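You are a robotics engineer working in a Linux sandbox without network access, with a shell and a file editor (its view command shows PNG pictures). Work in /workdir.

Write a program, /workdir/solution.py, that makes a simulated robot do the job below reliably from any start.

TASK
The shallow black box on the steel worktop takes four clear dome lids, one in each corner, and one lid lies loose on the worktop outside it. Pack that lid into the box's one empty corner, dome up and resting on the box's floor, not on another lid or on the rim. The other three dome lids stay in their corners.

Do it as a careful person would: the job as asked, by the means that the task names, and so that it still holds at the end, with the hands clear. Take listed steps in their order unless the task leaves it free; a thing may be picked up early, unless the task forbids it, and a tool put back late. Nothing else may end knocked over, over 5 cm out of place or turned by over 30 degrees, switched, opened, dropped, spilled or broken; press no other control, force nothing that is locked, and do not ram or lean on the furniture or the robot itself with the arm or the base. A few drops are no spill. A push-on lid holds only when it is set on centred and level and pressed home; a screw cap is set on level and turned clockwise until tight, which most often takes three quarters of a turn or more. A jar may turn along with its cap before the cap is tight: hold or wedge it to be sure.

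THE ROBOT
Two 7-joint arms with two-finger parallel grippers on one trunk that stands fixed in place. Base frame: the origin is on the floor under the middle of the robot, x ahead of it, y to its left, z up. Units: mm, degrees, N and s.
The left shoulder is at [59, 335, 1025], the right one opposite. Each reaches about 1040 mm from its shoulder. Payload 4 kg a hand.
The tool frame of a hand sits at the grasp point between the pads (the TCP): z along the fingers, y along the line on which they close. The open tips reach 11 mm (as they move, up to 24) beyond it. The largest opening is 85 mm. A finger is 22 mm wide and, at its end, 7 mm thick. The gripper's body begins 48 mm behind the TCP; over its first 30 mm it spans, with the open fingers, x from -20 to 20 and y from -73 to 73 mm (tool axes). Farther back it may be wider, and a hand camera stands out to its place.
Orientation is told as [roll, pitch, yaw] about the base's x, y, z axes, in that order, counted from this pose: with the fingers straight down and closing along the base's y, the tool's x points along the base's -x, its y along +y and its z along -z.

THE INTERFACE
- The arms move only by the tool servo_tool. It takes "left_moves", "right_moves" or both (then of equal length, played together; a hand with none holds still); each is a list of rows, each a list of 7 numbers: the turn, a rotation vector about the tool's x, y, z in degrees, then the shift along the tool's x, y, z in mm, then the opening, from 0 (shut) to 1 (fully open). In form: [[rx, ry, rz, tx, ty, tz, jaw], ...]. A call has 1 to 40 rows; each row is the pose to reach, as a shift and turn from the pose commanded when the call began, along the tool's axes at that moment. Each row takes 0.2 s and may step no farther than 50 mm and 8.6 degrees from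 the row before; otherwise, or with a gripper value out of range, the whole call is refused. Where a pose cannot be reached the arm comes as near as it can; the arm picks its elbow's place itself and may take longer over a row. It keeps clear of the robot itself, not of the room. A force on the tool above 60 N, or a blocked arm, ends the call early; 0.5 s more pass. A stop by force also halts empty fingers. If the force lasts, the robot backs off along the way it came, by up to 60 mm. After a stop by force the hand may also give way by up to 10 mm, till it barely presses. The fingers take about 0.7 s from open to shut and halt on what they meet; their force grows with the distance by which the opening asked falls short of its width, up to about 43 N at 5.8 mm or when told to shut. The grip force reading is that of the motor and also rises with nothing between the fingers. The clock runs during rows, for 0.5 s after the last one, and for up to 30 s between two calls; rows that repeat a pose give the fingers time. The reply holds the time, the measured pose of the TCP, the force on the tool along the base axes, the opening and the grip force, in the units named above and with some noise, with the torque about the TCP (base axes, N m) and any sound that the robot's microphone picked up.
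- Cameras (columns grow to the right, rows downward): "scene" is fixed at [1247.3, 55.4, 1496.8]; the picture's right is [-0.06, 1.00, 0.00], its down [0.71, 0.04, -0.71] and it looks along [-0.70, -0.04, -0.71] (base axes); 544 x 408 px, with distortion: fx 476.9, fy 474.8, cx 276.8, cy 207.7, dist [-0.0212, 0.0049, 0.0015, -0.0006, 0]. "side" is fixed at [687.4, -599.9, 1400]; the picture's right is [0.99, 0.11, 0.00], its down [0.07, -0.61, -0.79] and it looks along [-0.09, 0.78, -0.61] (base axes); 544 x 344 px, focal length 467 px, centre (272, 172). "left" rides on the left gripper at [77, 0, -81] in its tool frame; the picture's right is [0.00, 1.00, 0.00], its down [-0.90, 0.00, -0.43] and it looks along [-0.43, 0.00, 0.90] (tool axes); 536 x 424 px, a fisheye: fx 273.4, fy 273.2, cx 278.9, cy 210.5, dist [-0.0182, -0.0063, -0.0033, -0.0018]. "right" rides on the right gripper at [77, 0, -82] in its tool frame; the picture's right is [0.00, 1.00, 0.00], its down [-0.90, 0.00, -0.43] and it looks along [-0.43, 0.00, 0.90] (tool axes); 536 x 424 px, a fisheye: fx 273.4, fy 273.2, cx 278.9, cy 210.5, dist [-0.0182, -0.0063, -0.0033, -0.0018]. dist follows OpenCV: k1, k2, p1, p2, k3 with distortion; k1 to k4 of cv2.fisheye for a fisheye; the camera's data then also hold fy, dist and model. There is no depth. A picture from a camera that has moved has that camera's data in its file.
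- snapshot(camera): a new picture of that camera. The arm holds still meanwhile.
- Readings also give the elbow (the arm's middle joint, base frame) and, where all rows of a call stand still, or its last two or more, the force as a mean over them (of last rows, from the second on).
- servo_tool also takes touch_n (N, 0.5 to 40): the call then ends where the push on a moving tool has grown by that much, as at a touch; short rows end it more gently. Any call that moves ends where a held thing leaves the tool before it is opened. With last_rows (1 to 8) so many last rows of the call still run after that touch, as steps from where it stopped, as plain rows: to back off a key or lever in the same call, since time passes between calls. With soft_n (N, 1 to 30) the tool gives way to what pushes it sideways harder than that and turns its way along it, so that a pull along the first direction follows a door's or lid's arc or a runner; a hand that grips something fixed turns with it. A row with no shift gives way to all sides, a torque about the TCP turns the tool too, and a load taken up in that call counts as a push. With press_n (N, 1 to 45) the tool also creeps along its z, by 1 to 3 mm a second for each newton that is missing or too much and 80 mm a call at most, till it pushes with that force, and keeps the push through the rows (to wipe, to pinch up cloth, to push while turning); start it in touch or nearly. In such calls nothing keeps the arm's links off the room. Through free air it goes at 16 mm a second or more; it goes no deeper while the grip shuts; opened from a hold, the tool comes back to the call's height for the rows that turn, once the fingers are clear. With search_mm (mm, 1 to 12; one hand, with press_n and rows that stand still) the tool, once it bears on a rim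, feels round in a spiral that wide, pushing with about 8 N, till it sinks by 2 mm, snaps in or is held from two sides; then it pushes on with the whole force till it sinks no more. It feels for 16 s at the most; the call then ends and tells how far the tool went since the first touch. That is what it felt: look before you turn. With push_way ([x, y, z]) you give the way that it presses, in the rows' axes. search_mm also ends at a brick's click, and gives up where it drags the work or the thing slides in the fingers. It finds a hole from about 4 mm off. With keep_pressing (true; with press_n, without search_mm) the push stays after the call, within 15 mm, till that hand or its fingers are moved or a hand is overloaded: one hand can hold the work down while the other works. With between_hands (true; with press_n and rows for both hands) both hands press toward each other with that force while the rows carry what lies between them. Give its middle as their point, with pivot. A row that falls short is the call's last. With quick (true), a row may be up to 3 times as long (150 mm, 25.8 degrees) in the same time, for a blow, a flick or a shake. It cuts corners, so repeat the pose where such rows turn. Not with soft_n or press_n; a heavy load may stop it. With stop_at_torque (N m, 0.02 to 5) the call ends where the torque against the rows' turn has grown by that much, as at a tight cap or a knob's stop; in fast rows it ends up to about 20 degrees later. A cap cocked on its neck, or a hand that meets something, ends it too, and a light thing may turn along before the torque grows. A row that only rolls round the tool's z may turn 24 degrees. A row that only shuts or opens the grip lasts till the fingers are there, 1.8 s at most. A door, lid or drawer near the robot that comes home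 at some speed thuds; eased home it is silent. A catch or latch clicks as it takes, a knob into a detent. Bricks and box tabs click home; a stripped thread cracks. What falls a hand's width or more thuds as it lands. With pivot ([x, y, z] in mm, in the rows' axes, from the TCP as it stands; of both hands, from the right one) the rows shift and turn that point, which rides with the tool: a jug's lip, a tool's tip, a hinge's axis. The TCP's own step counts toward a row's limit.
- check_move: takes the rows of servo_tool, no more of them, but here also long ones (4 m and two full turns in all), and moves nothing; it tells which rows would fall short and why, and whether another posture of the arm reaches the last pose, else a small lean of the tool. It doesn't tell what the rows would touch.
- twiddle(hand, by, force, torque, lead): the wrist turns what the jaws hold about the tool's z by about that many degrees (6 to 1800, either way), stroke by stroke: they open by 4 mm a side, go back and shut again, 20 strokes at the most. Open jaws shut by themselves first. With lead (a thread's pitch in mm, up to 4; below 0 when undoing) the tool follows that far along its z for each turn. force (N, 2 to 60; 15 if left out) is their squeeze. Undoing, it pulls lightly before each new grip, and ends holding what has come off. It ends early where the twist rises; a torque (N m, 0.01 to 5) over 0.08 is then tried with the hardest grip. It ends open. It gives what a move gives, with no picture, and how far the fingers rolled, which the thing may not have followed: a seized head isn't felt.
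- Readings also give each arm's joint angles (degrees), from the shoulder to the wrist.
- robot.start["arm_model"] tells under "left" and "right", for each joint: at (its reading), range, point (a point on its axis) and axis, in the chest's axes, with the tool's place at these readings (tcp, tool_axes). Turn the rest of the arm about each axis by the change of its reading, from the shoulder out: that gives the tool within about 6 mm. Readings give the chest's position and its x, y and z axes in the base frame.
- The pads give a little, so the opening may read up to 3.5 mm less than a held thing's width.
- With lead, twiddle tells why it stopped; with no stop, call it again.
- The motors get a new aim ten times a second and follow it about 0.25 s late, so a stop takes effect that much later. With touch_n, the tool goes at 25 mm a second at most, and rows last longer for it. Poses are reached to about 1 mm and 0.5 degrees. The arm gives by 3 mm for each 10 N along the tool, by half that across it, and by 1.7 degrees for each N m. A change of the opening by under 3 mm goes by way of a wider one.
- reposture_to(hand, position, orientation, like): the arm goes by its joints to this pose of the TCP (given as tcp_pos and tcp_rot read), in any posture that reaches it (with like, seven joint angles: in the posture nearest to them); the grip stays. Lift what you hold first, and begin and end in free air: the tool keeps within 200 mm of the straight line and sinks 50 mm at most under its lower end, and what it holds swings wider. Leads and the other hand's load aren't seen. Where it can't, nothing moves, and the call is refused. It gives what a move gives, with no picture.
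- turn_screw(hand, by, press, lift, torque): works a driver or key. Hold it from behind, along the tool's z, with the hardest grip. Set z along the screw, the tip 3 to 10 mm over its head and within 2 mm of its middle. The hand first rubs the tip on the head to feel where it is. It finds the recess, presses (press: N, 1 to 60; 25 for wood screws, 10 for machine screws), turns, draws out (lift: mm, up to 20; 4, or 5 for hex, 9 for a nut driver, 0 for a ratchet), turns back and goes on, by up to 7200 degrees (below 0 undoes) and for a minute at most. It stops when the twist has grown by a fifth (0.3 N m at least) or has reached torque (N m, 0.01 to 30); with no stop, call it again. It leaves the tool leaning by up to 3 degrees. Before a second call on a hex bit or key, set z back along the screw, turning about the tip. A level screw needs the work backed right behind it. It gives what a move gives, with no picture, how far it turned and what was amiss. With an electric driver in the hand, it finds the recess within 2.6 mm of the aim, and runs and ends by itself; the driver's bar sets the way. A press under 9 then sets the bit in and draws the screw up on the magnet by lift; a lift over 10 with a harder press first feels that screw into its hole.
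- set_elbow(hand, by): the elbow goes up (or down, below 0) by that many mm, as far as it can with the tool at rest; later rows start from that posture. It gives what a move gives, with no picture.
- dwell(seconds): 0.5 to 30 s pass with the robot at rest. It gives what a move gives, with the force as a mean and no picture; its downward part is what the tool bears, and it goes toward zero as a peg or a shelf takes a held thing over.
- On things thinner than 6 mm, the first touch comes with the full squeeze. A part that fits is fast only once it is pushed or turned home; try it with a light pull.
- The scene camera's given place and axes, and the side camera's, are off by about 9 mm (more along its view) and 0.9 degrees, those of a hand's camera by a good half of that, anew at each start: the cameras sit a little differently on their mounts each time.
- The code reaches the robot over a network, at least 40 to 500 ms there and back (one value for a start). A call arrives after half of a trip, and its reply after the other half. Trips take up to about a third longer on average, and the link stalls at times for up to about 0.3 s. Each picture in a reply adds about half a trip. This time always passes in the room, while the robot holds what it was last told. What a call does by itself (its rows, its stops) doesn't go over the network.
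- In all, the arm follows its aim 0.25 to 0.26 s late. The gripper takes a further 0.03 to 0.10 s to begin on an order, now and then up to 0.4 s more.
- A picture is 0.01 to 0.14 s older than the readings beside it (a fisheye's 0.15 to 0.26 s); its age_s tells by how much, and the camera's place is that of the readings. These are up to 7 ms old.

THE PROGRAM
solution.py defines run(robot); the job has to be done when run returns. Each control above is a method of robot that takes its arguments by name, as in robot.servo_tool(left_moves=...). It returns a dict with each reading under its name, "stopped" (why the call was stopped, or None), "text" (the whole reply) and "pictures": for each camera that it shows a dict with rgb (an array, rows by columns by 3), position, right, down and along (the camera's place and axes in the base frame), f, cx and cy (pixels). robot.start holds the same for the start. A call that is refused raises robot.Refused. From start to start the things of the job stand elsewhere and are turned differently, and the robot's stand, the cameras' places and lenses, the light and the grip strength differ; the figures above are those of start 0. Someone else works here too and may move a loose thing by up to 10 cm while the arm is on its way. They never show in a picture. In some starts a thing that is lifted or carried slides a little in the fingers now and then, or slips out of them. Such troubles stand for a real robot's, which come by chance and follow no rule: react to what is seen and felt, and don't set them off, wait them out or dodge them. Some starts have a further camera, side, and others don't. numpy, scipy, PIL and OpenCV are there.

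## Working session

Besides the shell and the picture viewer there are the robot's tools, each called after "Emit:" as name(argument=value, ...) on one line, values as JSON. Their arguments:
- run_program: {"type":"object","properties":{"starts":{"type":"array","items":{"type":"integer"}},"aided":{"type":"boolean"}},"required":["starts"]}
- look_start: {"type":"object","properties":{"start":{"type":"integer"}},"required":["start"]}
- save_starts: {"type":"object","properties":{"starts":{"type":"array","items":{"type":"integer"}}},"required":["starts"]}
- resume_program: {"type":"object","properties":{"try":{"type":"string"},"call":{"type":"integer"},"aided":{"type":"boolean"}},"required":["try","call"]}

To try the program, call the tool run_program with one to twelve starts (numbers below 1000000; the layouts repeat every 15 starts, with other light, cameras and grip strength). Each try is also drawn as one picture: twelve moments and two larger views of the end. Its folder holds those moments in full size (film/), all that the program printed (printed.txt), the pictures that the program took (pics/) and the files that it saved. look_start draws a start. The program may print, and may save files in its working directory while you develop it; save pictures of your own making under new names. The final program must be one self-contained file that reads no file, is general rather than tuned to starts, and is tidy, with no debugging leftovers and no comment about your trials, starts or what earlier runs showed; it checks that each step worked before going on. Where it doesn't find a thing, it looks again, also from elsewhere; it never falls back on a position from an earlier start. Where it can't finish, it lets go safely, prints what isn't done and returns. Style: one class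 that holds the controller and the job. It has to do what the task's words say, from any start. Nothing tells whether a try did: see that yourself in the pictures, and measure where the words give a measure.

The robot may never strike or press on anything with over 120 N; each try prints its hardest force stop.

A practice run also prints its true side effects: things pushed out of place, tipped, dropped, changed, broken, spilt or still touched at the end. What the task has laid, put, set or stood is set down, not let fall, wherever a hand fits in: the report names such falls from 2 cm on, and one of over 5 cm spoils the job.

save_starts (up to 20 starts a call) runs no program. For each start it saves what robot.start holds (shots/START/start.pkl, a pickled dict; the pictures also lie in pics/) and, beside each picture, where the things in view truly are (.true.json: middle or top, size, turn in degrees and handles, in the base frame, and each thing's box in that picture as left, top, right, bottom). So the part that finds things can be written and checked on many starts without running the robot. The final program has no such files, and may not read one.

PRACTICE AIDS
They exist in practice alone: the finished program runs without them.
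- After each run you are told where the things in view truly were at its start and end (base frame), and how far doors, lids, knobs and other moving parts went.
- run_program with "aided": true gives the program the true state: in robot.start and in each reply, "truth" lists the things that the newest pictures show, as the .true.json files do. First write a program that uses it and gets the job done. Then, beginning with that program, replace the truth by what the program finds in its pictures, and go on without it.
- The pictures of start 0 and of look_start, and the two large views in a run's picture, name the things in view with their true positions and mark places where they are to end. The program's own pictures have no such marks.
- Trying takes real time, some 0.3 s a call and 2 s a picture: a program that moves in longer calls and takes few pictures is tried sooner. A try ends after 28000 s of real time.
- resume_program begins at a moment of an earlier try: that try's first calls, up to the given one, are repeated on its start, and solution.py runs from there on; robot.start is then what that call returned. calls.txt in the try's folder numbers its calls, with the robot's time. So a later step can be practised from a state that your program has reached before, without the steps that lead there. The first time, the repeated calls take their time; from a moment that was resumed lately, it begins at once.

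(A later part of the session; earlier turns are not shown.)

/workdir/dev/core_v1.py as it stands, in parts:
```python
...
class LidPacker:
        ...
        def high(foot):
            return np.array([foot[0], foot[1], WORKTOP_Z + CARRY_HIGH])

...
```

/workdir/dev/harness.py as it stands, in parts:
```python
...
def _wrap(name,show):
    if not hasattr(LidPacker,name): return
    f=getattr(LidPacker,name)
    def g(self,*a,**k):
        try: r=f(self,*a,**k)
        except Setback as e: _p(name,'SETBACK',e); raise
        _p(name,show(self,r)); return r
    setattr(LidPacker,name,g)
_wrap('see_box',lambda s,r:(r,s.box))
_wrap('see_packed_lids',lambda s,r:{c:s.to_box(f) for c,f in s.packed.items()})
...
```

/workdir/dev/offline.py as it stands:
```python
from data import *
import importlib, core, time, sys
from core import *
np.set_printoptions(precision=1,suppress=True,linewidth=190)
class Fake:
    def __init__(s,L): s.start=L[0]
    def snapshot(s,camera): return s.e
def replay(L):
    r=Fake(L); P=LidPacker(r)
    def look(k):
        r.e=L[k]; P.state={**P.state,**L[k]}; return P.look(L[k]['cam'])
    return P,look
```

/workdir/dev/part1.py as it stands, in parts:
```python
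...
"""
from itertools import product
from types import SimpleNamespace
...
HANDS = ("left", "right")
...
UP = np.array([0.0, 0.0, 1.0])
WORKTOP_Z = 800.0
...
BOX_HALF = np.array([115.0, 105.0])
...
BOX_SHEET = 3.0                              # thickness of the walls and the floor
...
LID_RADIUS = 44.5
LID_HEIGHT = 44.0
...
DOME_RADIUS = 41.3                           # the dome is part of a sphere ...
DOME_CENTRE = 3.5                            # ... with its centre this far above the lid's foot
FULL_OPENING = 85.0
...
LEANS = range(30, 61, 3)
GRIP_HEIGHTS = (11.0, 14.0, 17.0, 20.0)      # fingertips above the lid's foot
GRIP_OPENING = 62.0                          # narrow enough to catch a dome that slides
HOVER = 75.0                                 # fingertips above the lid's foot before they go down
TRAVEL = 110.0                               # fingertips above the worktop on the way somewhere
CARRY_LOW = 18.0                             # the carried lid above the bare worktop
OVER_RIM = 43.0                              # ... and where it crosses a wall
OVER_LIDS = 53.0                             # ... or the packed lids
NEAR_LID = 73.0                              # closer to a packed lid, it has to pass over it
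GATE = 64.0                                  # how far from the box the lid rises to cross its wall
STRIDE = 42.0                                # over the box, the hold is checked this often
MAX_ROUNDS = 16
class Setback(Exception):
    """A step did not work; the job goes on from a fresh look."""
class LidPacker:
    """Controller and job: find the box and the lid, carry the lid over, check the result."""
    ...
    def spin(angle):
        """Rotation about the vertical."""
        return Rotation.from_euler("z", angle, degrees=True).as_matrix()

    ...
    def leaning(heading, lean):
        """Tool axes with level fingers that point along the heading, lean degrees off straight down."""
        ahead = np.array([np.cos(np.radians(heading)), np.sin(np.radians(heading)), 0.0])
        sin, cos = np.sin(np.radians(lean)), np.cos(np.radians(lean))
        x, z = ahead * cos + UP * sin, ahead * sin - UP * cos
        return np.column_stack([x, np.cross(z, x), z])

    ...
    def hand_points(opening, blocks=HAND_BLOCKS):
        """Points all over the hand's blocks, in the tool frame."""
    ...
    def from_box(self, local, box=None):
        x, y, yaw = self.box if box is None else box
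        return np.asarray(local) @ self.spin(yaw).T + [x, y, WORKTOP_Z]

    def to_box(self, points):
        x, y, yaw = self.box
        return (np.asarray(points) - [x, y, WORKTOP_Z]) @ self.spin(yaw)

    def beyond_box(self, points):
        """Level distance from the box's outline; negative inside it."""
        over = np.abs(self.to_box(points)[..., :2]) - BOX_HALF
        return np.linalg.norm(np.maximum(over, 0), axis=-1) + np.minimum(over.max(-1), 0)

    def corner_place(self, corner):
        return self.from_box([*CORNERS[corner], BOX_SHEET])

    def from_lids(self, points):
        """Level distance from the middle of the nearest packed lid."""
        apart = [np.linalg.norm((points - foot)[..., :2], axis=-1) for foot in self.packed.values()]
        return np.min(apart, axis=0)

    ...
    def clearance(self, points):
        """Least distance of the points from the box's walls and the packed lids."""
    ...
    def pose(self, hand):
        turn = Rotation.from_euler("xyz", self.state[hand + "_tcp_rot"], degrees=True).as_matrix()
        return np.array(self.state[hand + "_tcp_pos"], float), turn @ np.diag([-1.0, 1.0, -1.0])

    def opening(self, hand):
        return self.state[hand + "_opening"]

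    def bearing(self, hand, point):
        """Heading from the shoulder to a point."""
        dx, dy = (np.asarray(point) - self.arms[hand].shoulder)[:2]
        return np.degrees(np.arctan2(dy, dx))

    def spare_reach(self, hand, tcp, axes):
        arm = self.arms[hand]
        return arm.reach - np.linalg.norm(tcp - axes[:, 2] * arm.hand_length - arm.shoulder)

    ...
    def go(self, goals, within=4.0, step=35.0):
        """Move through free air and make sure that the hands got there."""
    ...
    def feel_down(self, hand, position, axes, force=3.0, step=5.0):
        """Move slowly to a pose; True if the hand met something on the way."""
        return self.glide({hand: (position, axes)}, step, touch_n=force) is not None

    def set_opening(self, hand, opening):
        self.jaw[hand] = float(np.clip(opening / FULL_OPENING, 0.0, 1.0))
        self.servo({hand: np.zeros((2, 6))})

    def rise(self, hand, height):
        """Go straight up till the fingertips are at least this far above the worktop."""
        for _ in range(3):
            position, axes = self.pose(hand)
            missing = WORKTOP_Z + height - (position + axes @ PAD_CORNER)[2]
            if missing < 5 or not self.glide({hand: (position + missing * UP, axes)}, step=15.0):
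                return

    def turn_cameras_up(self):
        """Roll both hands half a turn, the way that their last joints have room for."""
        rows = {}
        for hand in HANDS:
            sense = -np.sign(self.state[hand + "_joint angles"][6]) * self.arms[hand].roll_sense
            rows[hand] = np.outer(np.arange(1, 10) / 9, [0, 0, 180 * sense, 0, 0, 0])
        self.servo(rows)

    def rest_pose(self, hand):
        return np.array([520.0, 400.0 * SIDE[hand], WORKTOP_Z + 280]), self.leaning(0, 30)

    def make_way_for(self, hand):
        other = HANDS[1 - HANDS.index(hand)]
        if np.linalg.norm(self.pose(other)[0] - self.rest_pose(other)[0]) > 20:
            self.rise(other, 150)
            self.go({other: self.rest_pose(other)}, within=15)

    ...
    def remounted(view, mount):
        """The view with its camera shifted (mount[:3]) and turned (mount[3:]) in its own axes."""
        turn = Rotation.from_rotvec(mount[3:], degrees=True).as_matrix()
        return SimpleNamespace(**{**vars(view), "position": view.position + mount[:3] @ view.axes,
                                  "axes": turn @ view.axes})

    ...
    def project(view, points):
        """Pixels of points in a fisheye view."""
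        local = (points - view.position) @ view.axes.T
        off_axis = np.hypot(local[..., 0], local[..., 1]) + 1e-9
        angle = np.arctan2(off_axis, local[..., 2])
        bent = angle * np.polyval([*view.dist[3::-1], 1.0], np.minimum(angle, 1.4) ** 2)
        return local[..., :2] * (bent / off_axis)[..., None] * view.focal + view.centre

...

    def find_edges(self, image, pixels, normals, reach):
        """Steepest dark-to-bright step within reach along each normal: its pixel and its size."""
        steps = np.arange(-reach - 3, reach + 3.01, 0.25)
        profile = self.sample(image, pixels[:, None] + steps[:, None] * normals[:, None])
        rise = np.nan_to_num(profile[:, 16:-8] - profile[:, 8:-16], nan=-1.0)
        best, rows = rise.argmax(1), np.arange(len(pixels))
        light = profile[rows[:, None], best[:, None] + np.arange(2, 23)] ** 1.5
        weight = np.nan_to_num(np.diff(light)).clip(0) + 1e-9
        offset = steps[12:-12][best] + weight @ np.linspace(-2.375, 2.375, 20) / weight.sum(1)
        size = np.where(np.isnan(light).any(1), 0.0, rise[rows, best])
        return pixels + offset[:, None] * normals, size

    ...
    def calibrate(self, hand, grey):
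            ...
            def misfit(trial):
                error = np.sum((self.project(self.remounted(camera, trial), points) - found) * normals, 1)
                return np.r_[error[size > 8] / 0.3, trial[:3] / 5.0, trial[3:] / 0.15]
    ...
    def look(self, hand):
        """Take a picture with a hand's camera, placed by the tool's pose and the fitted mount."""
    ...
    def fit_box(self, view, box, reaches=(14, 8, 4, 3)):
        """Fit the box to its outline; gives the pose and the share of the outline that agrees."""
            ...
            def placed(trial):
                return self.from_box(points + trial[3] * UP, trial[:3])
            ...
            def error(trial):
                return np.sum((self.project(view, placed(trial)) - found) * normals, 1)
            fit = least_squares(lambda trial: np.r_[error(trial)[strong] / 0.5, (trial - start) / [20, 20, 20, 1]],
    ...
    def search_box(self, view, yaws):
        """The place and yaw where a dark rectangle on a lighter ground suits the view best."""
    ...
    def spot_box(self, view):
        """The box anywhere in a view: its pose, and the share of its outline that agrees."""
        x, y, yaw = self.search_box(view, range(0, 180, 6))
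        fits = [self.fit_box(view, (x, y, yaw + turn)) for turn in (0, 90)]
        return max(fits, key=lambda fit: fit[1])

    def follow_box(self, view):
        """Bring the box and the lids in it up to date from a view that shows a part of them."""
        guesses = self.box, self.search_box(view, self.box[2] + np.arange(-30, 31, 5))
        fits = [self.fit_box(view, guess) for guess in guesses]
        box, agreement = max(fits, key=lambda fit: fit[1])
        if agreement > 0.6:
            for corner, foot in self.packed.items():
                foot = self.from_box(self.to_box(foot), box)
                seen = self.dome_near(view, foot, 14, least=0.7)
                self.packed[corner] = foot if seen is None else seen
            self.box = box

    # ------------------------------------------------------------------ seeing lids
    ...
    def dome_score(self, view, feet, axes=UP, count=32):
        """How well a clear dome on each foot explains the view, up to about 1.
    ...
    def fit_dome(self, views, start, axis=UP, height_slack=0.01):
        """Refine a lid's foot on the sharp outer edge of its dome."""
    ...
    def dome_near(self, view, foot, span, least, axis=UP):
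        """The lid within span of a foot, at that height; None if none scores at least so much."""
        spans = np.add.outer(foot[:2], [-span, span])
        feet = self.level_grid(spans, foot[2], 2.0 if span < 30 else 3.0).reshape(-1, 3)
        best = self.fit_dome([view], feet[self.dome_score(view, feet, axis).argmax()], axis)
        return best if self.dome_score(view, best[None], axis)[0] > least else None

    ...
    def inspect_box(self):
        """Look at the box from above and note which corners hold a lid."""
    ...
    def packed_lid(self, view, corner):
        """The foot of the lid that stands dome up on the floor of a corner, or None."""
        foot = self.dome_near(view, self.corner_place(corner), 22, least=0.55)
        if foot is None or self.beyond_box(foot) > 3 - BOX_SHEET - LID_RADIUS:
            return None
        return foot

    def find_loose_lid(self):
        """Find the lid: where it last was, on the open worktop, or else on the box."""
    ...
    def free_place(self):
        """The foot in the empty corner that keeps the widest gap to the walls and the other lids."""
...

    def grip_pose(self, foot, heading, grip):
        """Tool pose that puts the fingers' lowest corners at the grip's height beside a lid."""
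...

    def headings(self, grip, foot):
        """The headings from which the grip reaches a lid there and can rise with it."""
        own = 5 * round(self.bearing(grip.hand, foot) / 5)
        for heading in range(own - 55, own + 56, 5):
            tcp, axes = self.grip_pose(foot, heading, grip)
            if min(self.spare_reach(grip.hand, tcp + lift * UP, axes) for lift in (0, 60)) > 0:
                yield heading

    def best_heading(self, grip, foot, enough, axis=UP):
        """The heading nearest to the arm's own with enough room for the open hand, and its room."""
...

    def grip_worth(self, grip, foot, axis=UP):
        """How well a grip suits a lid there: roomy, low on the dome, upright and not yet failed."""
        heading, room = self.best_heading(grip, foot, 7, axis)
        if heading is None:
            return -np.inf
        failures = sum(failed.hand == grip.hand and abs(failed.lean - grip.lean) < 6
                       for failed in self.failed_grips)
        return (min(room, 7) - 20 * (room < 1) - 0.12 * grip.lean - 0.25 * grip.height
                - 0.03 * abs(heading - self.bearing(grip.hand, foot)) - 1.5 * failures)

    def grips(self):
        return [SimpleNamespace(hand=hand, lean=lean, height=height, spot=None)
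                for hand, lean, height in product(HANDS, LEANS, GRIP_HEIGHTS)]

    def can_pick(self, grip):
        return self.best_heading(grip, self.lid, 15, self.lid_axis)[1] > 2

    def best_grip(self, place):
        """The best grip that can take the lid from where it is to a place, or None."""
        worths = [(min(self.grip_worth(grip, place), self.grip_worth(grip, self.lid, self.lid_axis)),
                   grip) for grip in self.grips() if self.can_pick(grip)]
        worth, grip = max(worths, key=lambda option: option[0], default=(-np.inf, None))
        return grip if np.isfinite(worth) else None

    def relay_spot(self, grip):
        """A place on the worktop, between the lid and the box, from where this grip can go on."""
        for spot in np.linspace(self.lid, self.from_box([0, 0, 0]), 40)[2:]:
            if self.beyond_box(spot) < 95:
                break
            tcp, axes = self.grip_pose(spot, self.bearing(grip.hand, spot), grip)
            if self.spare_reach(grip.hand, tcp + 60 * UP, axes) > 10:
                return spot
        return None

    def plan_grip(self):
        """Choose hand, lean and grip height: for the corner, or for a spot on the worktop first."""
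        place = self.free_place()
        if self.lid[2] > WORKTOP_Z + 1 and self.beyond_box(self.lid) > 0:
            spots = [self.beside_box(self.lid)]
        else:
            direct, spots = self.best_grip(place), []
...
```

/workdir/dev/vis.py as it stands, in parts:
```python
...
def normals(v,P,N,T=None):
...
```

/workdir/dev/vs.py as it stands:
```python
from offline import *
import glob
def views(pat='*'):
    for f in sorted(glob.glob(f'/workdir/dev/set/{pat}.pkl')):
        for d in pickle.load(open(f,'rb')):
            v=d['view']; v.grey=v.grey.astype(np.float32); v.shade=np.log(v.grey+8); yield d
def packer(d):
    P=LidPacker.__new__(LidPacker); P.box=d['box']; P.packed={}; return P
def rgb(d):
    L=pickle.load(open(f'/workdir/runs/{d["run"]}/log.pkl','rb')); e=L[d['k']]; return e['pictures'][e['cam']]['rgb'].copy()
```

```bash
cd /workdir/dev; python3 - <<'E'
s=open('part1.py').read()
s=s[:s.index("    def grip_worth(self, grip, foot, axis=UP):")]
s+='''    def grip_worth(self, grip, foot, axis=UP):
        """How well a grip suits a lid there: roomy, low on the dome, upright and not yet failed."""
        heading, room = self.best_heading(grip, foot, 7, axis)
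        if heading is None:
            return -np.inf
        failures = sum(failed.hand == grip.hand and abs(failed.lean - grip.lean) < 6
                       for failed in self.failed_grips)
        return (min(room, 7) - 0.12 * grip.lean - 0.25 * grip.height - 1.5 * failures
                - 0.03 * abs(heading - self.bearing(grip.hand, foot)))

    def grips_for(self, place):
        """Every grip that can set the lid down at a place, with its worth there."""
        for hand, lean, height in product(HANDS, LEANS, GRIP_HEIGHTS):
            grip = SimpleNamespace(hand=hand, lean=lean, height=height, spot=None)
            grip.worth = self.grip_worth(grip, place)
            if np.isfinite(grip.worth):
                yield grip

    def can_pick(self, grip):
        return self.best_heading(grip, self.lid, 15, self.lid_axis)[1] > 2

    def relay_spot(self, grip):
        """A place on the worktop, between the lid and the box, from where this grip can go on."""
        for spot in np.linspace(self.lid, self.from_box([0, 0, 0]), 40)[2:]:
            if self.beyond_box(spot) < 95:
                break
            tcp, axes = self.grip_pose(spot, self.bearing(grip.hand, spot), grip)
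            if self.spare_reach(grip.hand, tcp + 60 * UP, axes) > 10:
                return spot
        return None

    def plan_relay(self, spot):
        """The best grip that takes the lid to a spot on the worktop, or None."""
        grips = filter(self.can_pick, self.grips_for(spot))
        grip = max(grips, key=lambda grip: grip.worth, default=None)
        if grip is not None:
            grip.spot = spot
        return grip

    def plan_grip(self):
        """Choose hand, lean and grip height: for the corner, or for a spot on the worktop first."""
        plans = []
        if self.lid[2] < WORKTOP_Z + 1 or self.beyond_box(self.lid) < 0:
            for grip in self.grips_for(self.free_place()):
                if not self.can_pick(grip):
                    grip.spot, grip.worth = self.relay_spot(grip), grip.worth - 2.5
                    if grip.spot is None:
                        continue
                plans.append(grip)
        for plan in sorted(plans, key=lambda grip: -grip.worth):
            grip = plan if plan.spot is None else self.plan_relay(plan.spot)
            if grip is not None:
                return grip
        grip = self.plan_relay(self.beside_box(self.lid))
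        if grip is None:
            raise Setback("no hand reaches both the lid and a place for it")
        return grip

    def way_cost(self, way):
        """The length of a way over the box, and more for passing near or over the packed lids."""
        line = np.vstack([np.linspace(*leg, 20) for leg in pairwise(way)])
        nearest = self.from_lids(line).min()
        length = np.linalg.norm(np.diff(line[:, :2], axis=0), axis=1).sum()
        return length + 100 * (nearest < NEAR_LID) + 200 * (nearest < LID_RADIUS)

    def plan_way(self, place):
        """The places that the held lid passes over the box, from where it first has to be high."""
        start = self.held_foot()
        endings = [place], [self.from_box([0, 0, BOX_SHEET]), place]
        if self.beyond_box(start) < LID_RADIUS - 2:
            return min(([start, *ending] for ending in endings), key=self.way_cost)
        nearest, farthest = min(start[0], place[0]) - 15, max(start[0], place[0], 900) + 15
        room, ways = min(GATE, self.beyond_box(start)) - 3, []
        for ending, angle in product(endings, self.box[2] + np.arange(0, 360, 5)):
            ray = ending[0] + np.outer(np.arange(0, 400, 2), self.spin(angle)[:, 0])
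            gate = ray[np.argmax(self.beyond_box(ray) > GATE)]
            free = self.beyond_box(np.linspace(start, gate, 30)).min() > room
            if free and nearest < gate[0] < farthest and self.headings(self.grip, gate):
                ways.append([gate, *ending])
        return min(ways, default=[start, place],
                   key=lambda way: self.way_cost(way) + 0.2 * np.linalg.norm(way[0] - start))

    # ------------------------------------------------------------------ handling the lid

    def held_foot(self):
        tcp, axes = self.pose(self.grip.hand)
        return tcp + axes @ self.grip.offset

    def held_axes(self):
        return self.pose(self.grip.hand)[1]

    def check_hold(self):
        """Notice a lid that has slid down in the fingers or out of them: the fingers close in."""
        grip = self.grip
        if grip is None:
            return
        width = self.opening(grip.hand)
        if width < GRIP_OPENING + 2.5 or self.state[grip.hand + "_finger_force"] < 3:
            self.lid, self.grip = self.held_foot(), None
            raise Setback("the lid slipped out of the fingers")
        if width < grip.width - 2.5:
            height = DOME_CENTRE + np.sqrt(max(DOME_RADIUS ** 2 - width ** 2 / 4, 0))
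            grip.offset = grip.offset - (height - grip.height) * UP @ self.held_axes()
            grip.height, grip.width, grip.droop = height, width, grip.droop + 10
            raise Setback("the lid slid in the fingers")

    def aim_at(self, place):
        """Choose the heading with which the held lid is to be set down at a place."""
        heading, _ = self.best_heading(self.grip, place, enough=7)
        if heading is None:
            raise Setback("the place for the lid is out of this hand's reach")
        self.grip.heading = heading

    def axes_over(self, place):
        """Tool axes for holding the lid over a place, as near to the chosen heading as can be."""
        grip = self.grip
        headings = self.headings(grip, place) or [grip.heading]
        return self.leaning(min(headings, key=lambda each: abs(each - grip.heading)), grip.lean)

    def carry_to(self, place, height, axes, step=25.0, within=4.0):
        """Bring the held lid over a place, with its foot at a height above the worktop."""
        goal = np.array([place[0], place[1], WORKTOP_Z + height])
        turned = not np.allclose(axes, self.held_axes(), atol=0.03)
        if turned or np.linalg.norm(goal - self.held_foot()) > within:
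            self.go({self.grip.hand: (goal - axes @ self.grip.offset, axes)}, within, step)

    def lift_to(self, height):
        if self.held_foot()[2] < WORKTOP_Z + height - 2:
            self.carry_to(self.held_foot(), height, self.held_axes(), step=10.0, within=2.0)

    def hover_over_lid(self, grip):
        """Bring the open hand over the lid, and follow the lid till it is seen to stay put."""
        hand, steady = grip.hand, 0
        self.make_way_for(hand)
        for _ in range(8):
            grip.heading, room = self.best_heading(grip, self.lid, 15, self.lid_axis)
            if room < 0:
                raise Setback("the lid has been moved out of this hand's reach")
            tcp, axes = self.grip_pose(self.lid, grip.heading, grip)
            self.go({hand: (tcp + (HOVER - grip.height) * UP, axes)}, step=25.0)
            span = 110 if self.lid[2] < WORKTOP_Z + 1 else 12
            seen = self.dome_near(self.look(hand), self.lid, span, 0.35, self.lid_axis)
            if seen is None:
                raise Setback("the lid is no longer under the hand")
            moved, self.lid = np.linalg.norm(seen - self.lid), seen
            steady = steady + 1 if moved < 6 else 0
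            if steady > 1 or steady and moved < 1.5:
                return
        raise Setback("the lid does not lie still")

    def pick_up(self, grip):
        hand = grip.hand
        self.hover_over_lid(grip)
        tcp, axes = self.grip_pose(self.lid, grip.heading, grip)
        self.go({hand: (tcp + (LID_HEIGHT + 6 - grip.height) * UP, axes)}, step=10.0)
        seen = self.dome_near(self.look(hand), self.lid, 12, 0.35, self.lid_axis)
        if seen is None or np.linalg.norm(seen - self.lid) > 6:
            raise Setback("the lid is not between the fingers")
        self.lid = seen
        tcp, axes = self.grip_pose(self.lid, grip.heading, grip)
        for _ in range(2):
            if self.feel_down(hand, tcp, axes):
                raise Setback("the fingers met something on their way down")
            if np.linalg.norm(tcp - self.pose(hand)[0]) < 1.5:
                break
        self.set_opening(hand, GRIP_OPENING)
        tcp, axes = self.pose(hand)
        grip.offset = (self.lid - tcp) @ axes * [1, 0, 1]
        grip.width = self.opening(hand)
        grip.droop = LID_RADIUS * np.linalg.norm(self.lid_axis[:2])
        self.grip = grip
        self.check_hold()

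    def carry_low(self, place):
        """Carry the lid just above the worktop toward a place, as far as the box leaves room."""
        self.lift_to(CARRY_LOW)
        first, first_axes = self.held_foot(), self.held_axes()
        last = np.array([place[0], place[1], WORKTOP_Z + CARRY_LOW])
        turn = Rotation.from_matrix(self.axes_over(place) @ first_axes.T).as_rotvec()
        points, goal = self.hand_points(FULL_OPENING) - self.grip.offset, None
        for share in np.linspace(0.02, 1.0, 50):
            foot = first + share * (last - first)
            axes = Rotation.from_rotvec(share * turn).as_matrix() @ first_axes
            if self.beyond_box(foot) < LID_RADIUS + 10 or self.clearance(foot + points @ axes.T) < 7:
                break
            goal = foot, CARRY_LOW, axes
        if goal is not None:
            self.carry_to(*goal)

    def carry_over(self, place):
        """Carry the lid over the box in short strides, each just above what lies under it."""
        first = self.held_foot()
        strides = int(np.linalg.norm((place - first)[:2]) / STRIDE) + 1
        for stride in pairwise(np.linspace(first, place, strides + 1)):
            over_lids = self.from_lids(np.linspace(*stride, 10)).min() < NEAR_LID
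            height = OVER_LIDS + self.grip.droop if over_lids else OVER_RIM
            self.lift_to(height)
            self.carry_to(stride[1], height, self.axes_over(stride[1]))

    def lower_onto(self, floor):
        """Lower the lid till it touches, and level one that droops; True if it got to this height."""
        hand, foot, axes = self.grip.hand, self.held_foot(), self.held_axes()
        for height, step in ((floor + 8, 5.0), (floor - 8, 2.0)):
            if height < self.held_foot()[2]:
                goal = np.array([foot[0], foot[1], height]) - axes @ self.grip.offset
                touched = self.feel_down(hand, goal, axes, 6.0 if self.grip.droop else 2.5, step)
                self.check_hold()
                if touched:
                    break
        return self.held_foot()[2] < floor + 7 + self.grip.droop

    def let_go(self):
        hand = self.grip.hand
        self.lid, self.grip = self.held_foot(), None
        self.set_opening(hand, self.opening(hand) + 5.5)
        self.rise(hand, HOVER)
        self.set_opening(hand, FULL_OPENING)

    def put_on_worktop(self):
        """Set the lid down at its relay spot, or as soon as can be if it needs a fresh grip."""
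        foot = self.held_foot()
        if self.beyond_box(foot) < LID_RADIUS + 8:
            height = foot[2] - WORKTOP_Z + 8
            self.lift_to(height)
            self.carry_to(self.beside_box(foot), height, self.held_axes())
        elif not self.grip.droop:
            self.aim_at(self.grip.spot)
            self.carry_low(self.grip.spot)
        self.lower_onto(WORKTOP_Z)
        self.let_go()

    def put_into_corner(self):
        hand, place = self.grip.hand, self.free_place()
        self.aim_at(place)
        gate, *way = self.plan_way(place)
        if self.beyond_box(self.held_foot()) > LID_RADIUS - 2:
            self.carry_low(gate)
            self.follow_box(self.look(hand))
            if np.linalg.norm(self.free_place() - place) > 12:
                raise Setback("the box has moved")
            if np.linalg.norm((gate - self.held_foot())[:2]) > 8:
                way.insert(0, gate)
        for point in way:
            self.carry_over(point)
        for _ in range(4):
            self.follow_box(self.look(hand))
            place = self.free_place()
            if np.linalg.norm((place - self.held_foot())[:2]) < 12:
                self.carry_to(place, OVER_RIM, self.held_axes(), step=8.0, within=1.5)
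                if self.lower_onto(place[2]):
                    self.let_go()
                    return
            self.aim_at(place)
            self.carry_over(place)
        raise Setback("the lid does not go down into the corner")

    # ------------------------------------------------------------------ the job

    def free_hands(self):
        for hand in HANDS:
            if self.jaw[hand] < 1.0:
                self.set_opening(hand, FULL_OPENING)
            self.rise(hand, TRAVEL)

    def work_round(self):
        """Bring the lid one step nearer to its corner; True once the box is seen to be packed."""
        if self.grip is None:
            self.free_hands()
            self.inspect_box()
            if len(self.packed) == 4:
                return True
            self.corner = min(set(range(4)) - set(self.packed))
            self.find_loose_lid()
            grip = self.plan_grip()
            self.failed_grips.append(grip)
            self.pick_up(grip)
            self.failed_grips.pop()
        outside = self.beyond_box(self.held_foot()) > 0
        if outside and (self.grip.spot is not None or self.grip.droop):
            self.put_on_worktop()
        else:
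            self.put_into_corner()
        return False

    def withdraw(self):
        """Set down a lid that is still held, and take the hands away."""
        if self.grip is not None:
            self.lower_onto(WORKTOP_Z)
            self.let_go()
        self.free_hands()
        for hand in HANDS:
            self.rise(hand, 150)
        self.go({hand: self.rest_pose(hand) for hand in HANDS}, within=30)

    def attempt(self, step):
        """What a step returns, or None after a setback."""
        try:
            return step()
        except (Setback, self.robot.Refused) as setback:
            print("Setback:", setback)
            return None

    def run(self):
        self.turn_cameras_up()
        done = any(self.attempt(self.work_round) for _ in range(MAX_ROUNDS))
        self.attempt(self.withdraw)
        print("Done: four lids stand in the box." if done
              else "Not done: the lid is not packed into its corner.")


def run(robot):
    LidPacker(robot).run()
'''
def rep(a,b,n=1):
    global s
    assert s.count(a)==n,(a,s.count(a)); s=s.replace(a,b)
rep("from itertools import product","from itertools import pairwise, product")
rep("GRIP_HEIGHTS = (11.0, 14.0, 17.0, 20.0)      #","GRIP_HEIGHTS = (11, 14, 17, 20, 23)          #")
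rep("""        own = 5 * round(self.bearing(grip.hand, foot) / 5)
""","""        own, headings = 5 * round(self.bearing(grip.hand, foot) / 5), []
""")
rep("""                yield heading
""","""                headings.append(heading)
        return headings
""")
rep("""    def from_lids(self, points):
""","""    def beside_box(self, point):
        \"\"\"The place on the worktop straight out from the wall that is nearest to a point.\"\"\"
        local = self.to_box(point) * [1, 1, 0]
        axis = np.argmax(np.abs(local[:2]) - BOX_HALF)
        local[axis] = np.copysign(BOX_HALF[axis] + GATE + 10, local[axis])
        return self.from_box(local)

    def from_lids(self, points):
""")
rep("""    def find_edges(self, image, pixels, normals, reach):
""","""    def across(self, view, points, pixels, normals):
        \"\"\"How far the points lie from these pixels of a view, along the normals.\"\"\"
        return np.sum((self.project(view, points) - pixels) * normals, 1)

    def find_edges(self, image, pixels, normals, reach):
""")
rep("error = np.sum((self.project(self.remounted(camera, trial), points) - found) * normals, 1)","error = self.across(self.remounted(camera, trial), points, found, normals)")
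rep("return np.sum((self.project(view, placed(trial)) - found) * normals, 1)","return self.across(view, placed(trial), found, normals)")
rep("""                self.box = box
                feet = [self.packed_lid""","""                self.box = box
                feet = [self.packed_lid""")
open('core.py','w').write(s)
E
rm part1.py
sed -i 's/v.shade=np.log(v.grey+8); yield d/LidPacker.developed(v); yield d/' vs.py
cat > q5.py <<'E'
from vs import *
from multiprocessing import Pool
import os
def one(fn):
    out=[]
    for d in views(fn):
        P=packer(d); v=d['view']; r=dict(run=d['run'],k=d['k'],op=d['op'],z=d['tcp'][2])
        dist=np.linalg.norm(v.position[:2]-d['box'][:2])
        if d['op']>84.5 and d['tcp'][2]>1000 and dist<70:
            b,a=P.spot_box(v); r['top']=(b-d['box'],a); P.box=b; r['corners']=[]
            for c in range(4):
                f=P.dome_near(v,P.corner_place(c),22,-9); s=P.dome_score(v,f[None])[0]
                t=min(d['lids'],key=lambda t:np.linalg.norm(t['centre'][:2]-P.corner_place(c)[:2]))
                r['corners'].append((s,P.beyond_box(f),np.linalg.norm(t['centre'][:2]-P.corner_place(c)[:2]),np.linalg.norm(t['centre'][:2]-f[:2]),t['tilt'],t['foot_top_z'][0]))
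            out.append(r)
        elif d['op']<84 or (d['tcp'][2]<900 and P.beyond_box(d['tcp'])<110):
            res=[]
            for off in ((0,0,0),(25,-30,9)):
                P.box=d['box']+off
                g=P.box,P.search_box(v,P.box[2]+np.arange(-30,31,5)); b,a=max([P.fit_box(v,x) for x in g],key=lambda f:f[1]); res.append((b-d['box'],a))
            r['part']=res; P.box=d['box']; r['bey']=P.beyond_box(d['tcp']); r['nb']=[]; r['held']=None
            for t in d['lids']:
                f=np.array([*t['centre'][:2],t['foot_top_z'][0]],float)
                if t['tilt']==0 and f[2]==803:
                    g=P.dome_near(v,f,14,-9); r['nb'].append((P.dome_score(v,g[None])[0],np.linalg.norm(g-f)))
                elif d['op']<84 and np.linalg.norm(f-d['tcp'])<45:
                    f[2]=t['centre'][2]-22
                    g=P.dome_near(v,f,14,-9); r['held']=(P.dome_score(v,g[None])[0],g-f,t['tilt'])
            out.append(r)
    return out
if __name__=='__main__':
    with Pool(2) as p: R=sum(p.map(one,[f[:-4] for f in sorted(os.listdir('set'))],1),[])
    pickle.dump(R,open('q5.pkl','wb'))
E
time python3 q5.py
cat > q6.py <<'E'
import pickle,numpy as np
np.set_printoptions(precision=2,suppress=True,linewidth=200)
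R=pickle.load(open('q5.pkl','rb'))
T=[r for r in R if 'top' in r]; print(len(T),'agree',np.sort([r['top'][1] for r in T])[:6])
C=[(r['run'],r['k'],*c) for r in T for c in r['corners']]
good=[c for c in C if c[4]<25 and c[6]<3 and c[7]==803]
print('packed',len(good),np.sort([c[2] for c in good])[:8],'beyond',np.sort([c[3] for c in good])[-5:],'err',np.sort([c[5] for c in good])[-5:])
oth=[c for c in C if c not in good]
for c in sorted(oth,key=lambda c:-c[2])[:12]: print(c[:2],np.array(c[2:]))
Q=[r for r in R if 'part' in r]
for nm,S in (('over',[r for r in Q if r['bey']<0]),('beside',[r for r in Q if r['bey']>=0])):
  for j in (0,1):
    a=np.array([r['part'][j][1] for r in S]); e=np.array([np.linalg.norm(r['part'][j][0][:2]) for r in S]); y=np.array([abs(r['part'][j][0][2]) for r in S])
    print(nm,j,len(S),'rejected',(a<=.6).sum(),'err',np.sort(e[a>.6])[-6:],np.median(e[a>.6]).round(1),'yaw',np.sort(y[a>.6])[-4:])
nb=np.array([n for r in Q for n in r['nb']])
for th in (.5,.6,.7): print('nb',th,len(nb),(nb[:,0]>th).sum(),np.sort(nb[nb[:,0]>th,1])[-8:])
H=[r for r in Q if r['held']]
print(len(H),np.sort([r['held'][0] for r in H]),np.sort([np.linalg.norm(r['held'][1]) for r in H]))
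E
python3 q6.py
```

```text
78 agree [0.97 0.97 0.97 0.98 0.98 0.98]
packed 240 [0.86 0.9  0.93 0.94 0.94 0.95 0.95 0.95] beyond [-50.37 -49.8  -48.06 -47.45 -46.62] err [4.3  4.37 6.09 6.7  7.31]
('015_start13', 10) [  1.06 -69.4   25.44   0.14   0.   803.  ]
('015_start13', 10) [  0.98 -46.25  31.49   0.97   0.   803.  ]
('006_start8', 5) [  0.15 -32.24 101.47 126.7    0.   803.  ]
('009_start8', 3) [  0.12 -32.2  101.31 126.69   0.   803.  ]
('009_start14', 10) [  0.12 -34.8   98.08 118.87   0.   803.  ]
('015_start8', 3) [  0.12 -31.92 101.11 126.69   0.   803.  ]
('017_start14', 14) [  0.11 -35.07  98.08 118.2    0.   803.  ]
('006_start15', 5) [  0.11 -35.81  99.9  100.34   0.   803.  ]
('015_start13', 10) [  0.11 -29.03  72.36  81.79   0.   803.  ]
('017_start3', 6) [  0.11 -61.63 100.59  83.46   0.   803.  ]
('006_start14', 5) [  0.11 -35.95  98.39 118.15   0.   803.  ]
('017_start14', 8) [  0.11 -35.08  98.17 118.16   0.   803.  ]
over 0 29 rejected 0 err [0.98 1.   1.11 1.23 1.26 1.57] 0.6 yaw [0.41 0.42 0.58 0.58]
over 1 29 rejected 2 err [0.96 0.98 1.11 1.23 1.26 1.58] 0.6 yaw [0.41 0.42 0.58 0.58]
beside 0 82 rejected 55 err [0.87 0.87 0.89 1.01 1.34 1.51] 0.5 yaw [0.35 0.41 0.42 0.48]
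beside 1 82 rejected 67 err [0.51 0.82 0.88 0.89 1.01 1.35] 0.5 yaw [0.27 0.35 0.43 0.48]
nb 0.5 319 77 [7.19 7.77 7.82 8.35 9.13 9.43 9.48 9.84]
nb 0.6 319 73 [5.32 5.55 7.19 7.77 7.82 8.35 9.13 9.48]
nb 0.7 319 63 [5.19 5.32 5.55 7.77 7.82 8.35 9.13 9.48]
75 [0.4  0.41 0.42 0.42 0.42 0.44 0.45 0.45 0.46 0.46 0.47 0.47 0.48 0.49 0.49 0.49 0.49 0.49 0.5  0.5  0.51 0.52 0.52 0.53 0.53 0.53 0.54 0.54 0.54 0.55 0.55 0.55 0.55 0.56 0.56 0.57 0.57 0.57 0.58
 0.58 0.58 0.58 0.59 0.6  0.6  0.6  0.6  0.6  0.61 0.62 0.62 0.62 0.63 0.63 0.63 0.63 0.64 0.65 0.65 0.65 0.66 0.66 0.66 0.68 0.68 0.68 0.69 0.7  0.72 0.73 0.75 0.77 0.77 0.77 0.83] [0.12 0.14 0.19 0.28 0.31 0.31 0.31 0.32 0.34 0.34 0.34 0.42 0.43 0.47 0.5  0.52 0.54 0.57 0.6  0.6  0.62 0.63 0.63 0.66 0.67 0.68 0.69 0.72 0.74 0.75 0.77 0.78 0.79 0.79 0.82 0.82 0.84 0.85 0.85
 0.85 0.88 0.9  0.9  0.91 0.99 1.01 1.03 1.05 1.06 1.09 1.09 1.1  1.11 1.12 1.12 1.17 1.2  1.28 1.3  1.33 1.34 1.34 1.35 1.42 1.46 1.5  1.59 1.61 1.65 1.69 1.7  2.02 3.   3.41 4.14]
real	1m48.105s
user	3m23.577s
sys	0m3.499s
```

```bash
cd /workdir/dev; cat >> q6.py <<'E'
print([(c[0],c[1],round(c[5],1),round(c[2],2)) for c in good if c[5]>2.5])
print([(r['run'],r['k'],round(r['bey']),r['op'],np.array(n).round(2).tolist()) for r in Q for n in r['nb'] if n[0]>.7 and n[1]>3])
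print([(r['run'],r['k'],r['op'],r['held']) for r in H if np.linalg.norm(r['held'][1])>1.9])
print([(r['run'],r['k'],round(r['bey']),r['op'],round(r['z'])) for r in Q if r['bey']>=0 and r['bey']<110 and r['part'][0][1]<=.6])
E
python3 q6.py | tail -4
```

```text
[('005_start1', 5, np.float64(2.7), np.float64(1.0)), ('005_start1', 5, np.float64(2.9), np.float64(1.0)), ('005_start2', 1, np.float64(3.0), np.float64(0.98)), ('005_start2', 5, np.float64(3.0), np.float64(1.0)), ('005_start6', 5, np.float64(6.7), np.float64(1.01)), ('005_start6', 5, np.float64(4.4), np.float64(1.1)), ('005_start6', 5, np.float64(6.1), np.float64(1.0)), ('006_start12', 5, np.float64(2.9), np.float64(1.14)), ('006_start12', 5, np.float64(4.3), np.float64(0.97)), ('006_start13', 5, np.float64(2.7), np.float64(0.98)), ('006_start14', 5, np.float64(2.7), np.float64(1.12)), ('006_start14', 5, np.float64(3.3), np.float64(0.97)), ('006_start14', 5, np.float64(2.8), np.float64(0.98)), ('006_start15', 5, np.float64(3.4), np.float64(0.95)), ('006_start15', 5, np.float64(2.9), np.float64(0.86)), ('008_start2', 3, np.float64(3.1), np.float64(1.01)), ('008_start6', 3, np.float64(3.0), np.float64(1.03)), ('008_start6', 3, np.float64(3.3), np.float64(1.03)), ('008_start6', 19, np.float64(3.2), np.float64(1.0)), ('008_start6', 19, np.float64(2.8), np.float64(1.01)), ('009_start12', 3, np.float64(3.3), np.float64(1.01)), ('009_start12', 12, np.float64(2.5), np.float64(1.15)), ('009_start12', 12, np.float64(3.6), np.float64(1.06)), ('009_start12', 12, np.float64(3.4), np.float64(0.98)), ('009_start13', 3, np.float64(2.8), np.float64(1.02)), ('009_start14', 3, np.float64(3.0), np.float64(1.13)), ('009_start14', 3, np.float64(3.8), np.float64(1.02)), ('009_start14', 3, np.float64(3.0), np.float64(0.98)), ('009_start14',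 10, np.float64(3.1), np.float64(1.14)), ('009_start14', 10, np.float64(3.9), np.float64(1.01)), ('009_start14', 10, np.float64(3.1), np.float64(0.99)), ('009_start14', 18, np.float64(3.5), np.float64(1.12)), ('009_start14', 18, np.float64(4.3), np.float64(0.95)), ('009_start14', 18, np.float64(3.5), np.float64(0.99)), ('009_start9', 3, np.float64(2.8), np.float64(1.21)), ('015_start11', 3, np.float64(2.8), np.float64(0.96)), ('015_start12', 3, np.float64(2.7), np.float64(1.15)), ('015_start12', 3, np.float64(3.8), np.float64(1.01)), ('015_start15', 3, np.float64(2.6), np.float64(0.95)), ('015_start3', 16, np.float64(3.0), np.float64(1.06)), ('017_start12', 3, np.float64(3.6), np.float64(1.0)), ('017_start12', 22, np.float64(2.8), np.float64(1.15)), ('017_start12', 22, np.float64(3.6), np.float64(1.07)), ('017_start13', 3, np.float64(3.4), np.float64(1.0)), ('017_start14', 3, np.float64(3.1), np.float64(1.13)), ('017_start14', 3, np.float64(3.9), np.float64(1.03)), ('017_start14', 3, np.float64(3.0), np.float64(0.98)), ('017_start14', 8, np.float64(2.9), np.float64(1.14)), ('017_start14', 8, np.float64(3.8), np.float64(0.97)), ('017_start14', 8, np.float64(3.1), np.float64(0.99)), ('017_start14', 14, np.float64(3.9), np.float64(0.94)), ('017_start14', 14, np.float64(4.0), np.float64(0.98)), ('017_start14', 14, np.float64(3.2), np.float64(0.99)), ('017_start2', 17, np.float64(7.3), np.float64(0.96))]
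[('007_start0', 11, 72, 79.8, [0.83, 5.19]), ('007_start0', 11, 72, 79.8, [0.77, 5.55]), ('007_start0', 12, -61, 79.8, [1.09, 3.93]), ('008_start1', 15, 75, 76.0, [0.81, 7.77]), ('008_start1', 16, -57, 76.0, [0.87, 5.07]), ('008_start4', 12, -61, 77.0, [1.08, 5.14]), ('009_start11', 10, 72, 75.3, [0.9, 3.51]), ('009_start11', 11, -44, 75.3, [0.71, 3.11]), ('009_start13', 16, 72, 77.0, [0.85, 3.1]), ('009_start13', 17, -58, 75.4, [0.96, 5.32]), ('009_start14', 17, 75, 76.1, [0.77, 9.13]), ('009_start14', 31, 76, 77.4, [0.71, 9.48]), ('009_start14', 32, -60, 77.4, [0.83, 4.36]), ('017_start12', 11, 66, 85.4, [0.82, 7.82]), ('017_start12', 13, 65, 85.4, [0.7, 8.35]), ('017_start14', 13, -60, 80.0, [0.71, 3.07]), ('017_start14', 13, -60, 80.0, [1.03, 3.76]), ('017_start2', 9, -57, 70.4, [0.76, 3.01]), ('017_start2', 10, -58, 70.4, [0.76, 4.24]), ('017_start2', 10, -58, 70.4, [0.71, 3.19]), ('017_start5', 14, -60, 75.1, [0.93, 4.34])]
[('007_start0', 12, 79.8, (np.float64(0.5784252456786282), array([-2.01,  2.22,  0.  ]), 1)), ('008_start5', 19, 79.4, (np.float64(0.5370393087476502), array([ 0.13, -2.02, -0.  ]), 1)), ('009_start14', 32, 77.4, (np.float64(0.585891095506638), array([3.88, 1.46, 0.  ]), 1)), ('009_start9', 18, 72.7, (np.float64(0.49179373277433763), array([-0.32, -3.39,  0.  ]), 1))]
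[('008_start2', 19, 101, 85.2, 889), ('008_start2', 20, 99, 85.2, 892), ('008_start2', 21, 99, 85.2, 854), ('008_start2', 22, 100, 85.2, 826), ('008_start2', 23, 100, 78.0, 844), ('008_start2', 24, 70, 78.0, 882), ('009_start14', 15, 102, 85.0, 826), ('009_start14', 16, 103, 76.1, 845), ('009_start14', 29, 103, 85.1, 826), ('009_start9', 13, 102, 85.3, 891), ('009_start9', 14, 103, 85.3, 855), ('009_start9', 15, 102, 85.3, 835), ('015_start11', 7, 75, 85.4, 890), ('015_start11', 8, 75, 85.4, 855), ('015_start11', 9, 74, 85.4, 829), ('015_start11', 10, 74, 79.1, 846), ('015_start3', 12, 68, 84.7, 890), ('015_start3', 13, 68, 84.7, 890), ('015_start3', 14, 68, 84.7, 855), ('015_start3', 15, 68, 84.7, 826), ('015_start3', 21, 68, 84.7, 827), ('015_start3', 36, 72, 84.7, 890), ('015_start3', 38, 69, 84.7, 855)]
```

```bash
cd /workdir/dev; cat > q7.py <<'E'
from vs import *
for pat,k in (('005_start6',5),('008_start6',3),('009_start14',3),('009_start12',12),('017_start2',17),('017_start13',3),('006_start15',5)):
    d=[d for d in views(pat) if d['k']==k][0]; P=packer(d); v=d['view']
    b,a=P.spot_box(v); print(pat,k,'box err',b-d['box'],'eye',v.position-[*b[:2],800])
    for t in d['lids']:
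        f=np.array([*t['centre'][:2],803.]) 
        if t['foot_top_z'][0]==803:
            g=P.dome_near(v,f,14,-9); h=P.fit_dome([v],g,UP,10); print('    ',f-[*b[:2],800],g-f,h-f)
E
python3 q7.py
```

```text
005_start6 5 box err [ 3.5  1.7 -0.2] eye [-65.7   3.1 333.2]
     [-63.5  42.3   3. ] [3.4 2.7 0. ] [2.8 0.4 8.6]
     [46.5 53.3  3. ] [5.9 3.2 0. ] [0.8 0.9 9.4]
     [ 56.5 -45.7   3. ] [6.1 0.5 0. ] [-1.2  3.2 12.5]
008_start6 3 box err [ 1.8 -0.4 -0.2] eye [-54.7   5.9 331.4]
     [-61.8  44.4   3. ] [1.5 0.2 0. ] [ 1.5 -2.   8.2]
     [48.2 55.4  3. ] [2.9 0.5 0. ] [-1.3 -1.4  8.3]
     [ 58.2 -43.6   3. ] [ 3.1 -1.3  0. ] [-2.6  1.1 10.5]
009_start14 3 box err [  2.1  -1.2 179.8] eye [-51.    8.8 328.3]
     [-58.1 -47.8   3. ] [ 1.9 -2.2  0. ] [ 1.9  1.4 10.1]
     [53.9 50.2  3. ] [ 3.  -0.4  0. ] [-2.6 -2.7 10.9]
     [ 41.9 -58.8   3. ] [ 3.1 -2.2  0. ] [-1.5  1.2 10. ]
009_start12 12 box err [ 1.9 -1.1 -0.3] eye [-54.6  -1.6 326.2]
     [ 50.1 -50.9   3. ] [ 3.3 -1.4  0. ] [ 1.  -0.3  4.6]
     [-54.9  53.1   3. ] [ 1.1 -0.6  0. ] [ 1.1 -4.5 11. ]
     [-47.9 -56.9   3. ] [ 1.3 -2.2  0. ] [ 0.5  1.6 10.4]
     [44.1 59.1  3. ] [ 3.4 -0.3  0. ] [-1.2 -3.   9.3]
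017_start2 17 box err [  1.7  -0.2 180. ] eye [-52.7   7.9 323.8]
     [-59.7  46.2   3. ] [0.7 0.2 0. ] [ 1.2 -2.9 10.5]
     [-52.7 -53.8   3. ] [ 1.1 -0.7  0. ] [ 1.2  4.4 13.4]
     [43.3 56.2  3. ] [7.2 1.2 0. ] [ 0.8 -1.7 13. ]
017_start13 3 box err [  1.2  -0.3 180.5] eye [-52.    4.  329.3]
     [-70.2  26.3   3. ] [0.3 0.5 0. ] [0.4 0.5 0.7]
     [-34.2 -66.7   3. ] [ 1.4 -1.   0. ] [ 1.4 -0.7  0.7]
     [ 67.8 -25.7   3. ] [ 3.2 -1.1  0. ] [ 2.3 -0.9  1.7]
006_start15 5 box err [ 1.5  0.1 -0. ] eye [-68.6  16.5 332.8]
     [-58.5  47.9   3. ] [1.7 0.9 0. ] [ 0.7 -2.1 12. ]
     [51.5 51.9  3. ] [3.3 0.4 0. ] [-3.2 -1.5 11.6]
     [ 55.5 -48.1   3. ] [ 2.8 -0.8  0. ] [-5.3  3.5 14.6]
```

```bash
cd /workdir/dev; python3 - <<'E'
s=open('core.py').read()
def rep(a,b,n=1):
    global s
    assert s.count(a)==n,(a,s.count(a)); s=s.replace(a,b)
rep('''        """Bring the box and the lids in it up to date from a view that shows a part of them."""
''','''        """Bring the box, with the lids in it, up to date from a view that shows two of its walls."""
''')
rep('''            for corner, foot in self.packed.items():
                foot = self.from_box(self.to_box(foot), box)
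                seen = self.dome_near(view, foot, 14, least=0.7)
                self.packed[corner] = foot if seen is None else seen
            self.box = box
''','''            for corner, foot in self.packed.items():
                self.packed[corner] = self.from_box(self.to_box(foot), box)
            self.box = box
''')
rep("self.beyond_box(foot) > 3 - BOX_SHEET - LID_RADIUS","self.beyond_box(foot) > 3.5 - LID_RADIUS")
rep('''    def lower_onto(self, floor):
''','''    def look_into_corner(self):
        """From over the corner, note where the box and the lids are, the held one included."""
        view = self.look(self.grip.hand)
        self.follow_box(view)
        for corner, foot in self.packed.items():
            seen = self.dome_near(view, foot, 20, least=0.7)
            if seen is not None and np.linalg.norm(seen - foot) > 6:
                self.packed[corner] = seen
        seen = self.dome_near(view, self.held_foot(), 20, least=0.4)
        if seen is not None and np.linalg.norm(seen - self.held_foot()) > 4:
            self.grip.offset += (seen - self.held_foot()) @ self.held_axes() * [1, 0, 1]

    def lower_onto(self, floor):
''')
rep('''            self.follow_box(self.look(hand))
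            place = self.free_place()
''','''            self.look_into_corner()
            place = self.free_place()
''')
rep('''        hand, place = self.grip.hand, self.free_place()
''','''        place = self.free_place()
''')
rep("            self.follow_box(self.look(hand))\n","            self.follow_box(self.look(self.grip.hand))\n")
open('core.py','w').write(s)
h=open('harness.py').read()
i=h.index("_wrap('see_box'"); j=h.index("def run(robot)")
h=h[:i]+'''_wrap('follow_box',lambda s,r:s.box)
_wrap('view_box_from_above',lambda s,r:(r,s.box,{c:s.to_box(f) for c,f in s.packed.items()}))
_wrap('confirm_lid',lambda s,r:(s.lid,(s.lid_axis*100).round()))
_wrap('plan_way',lambda s,r:[s.to_box(p) for p in r])
_wrap('plan_grip',lambda s,r:r)
_wrap('hover_over_lid',lambda s,r:s.lid)
_wrap('pick_up',lambda s,r:s.grip)
_wrap('look_into_corner',lambda s,r:(s.grip.offset,s.to_box(s.held_foot()),s.to_box(s.free_place())))
_wrap('lower_onto',lambda s,r:(r,s.held_foot()))
_wrap('work_round',lambda s,r:r)
'''+h[j:]
open('harness.py','w').write(h)
E
python3 -m pyflakes core.py 2>/dev/null; cat core.py harness.py > ../solution.py; python3 -c "import sys; sys.path.insert(0,'..'); import ast; ast.parse(open('../solution.py').read())"
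```

```text
(no output)
```

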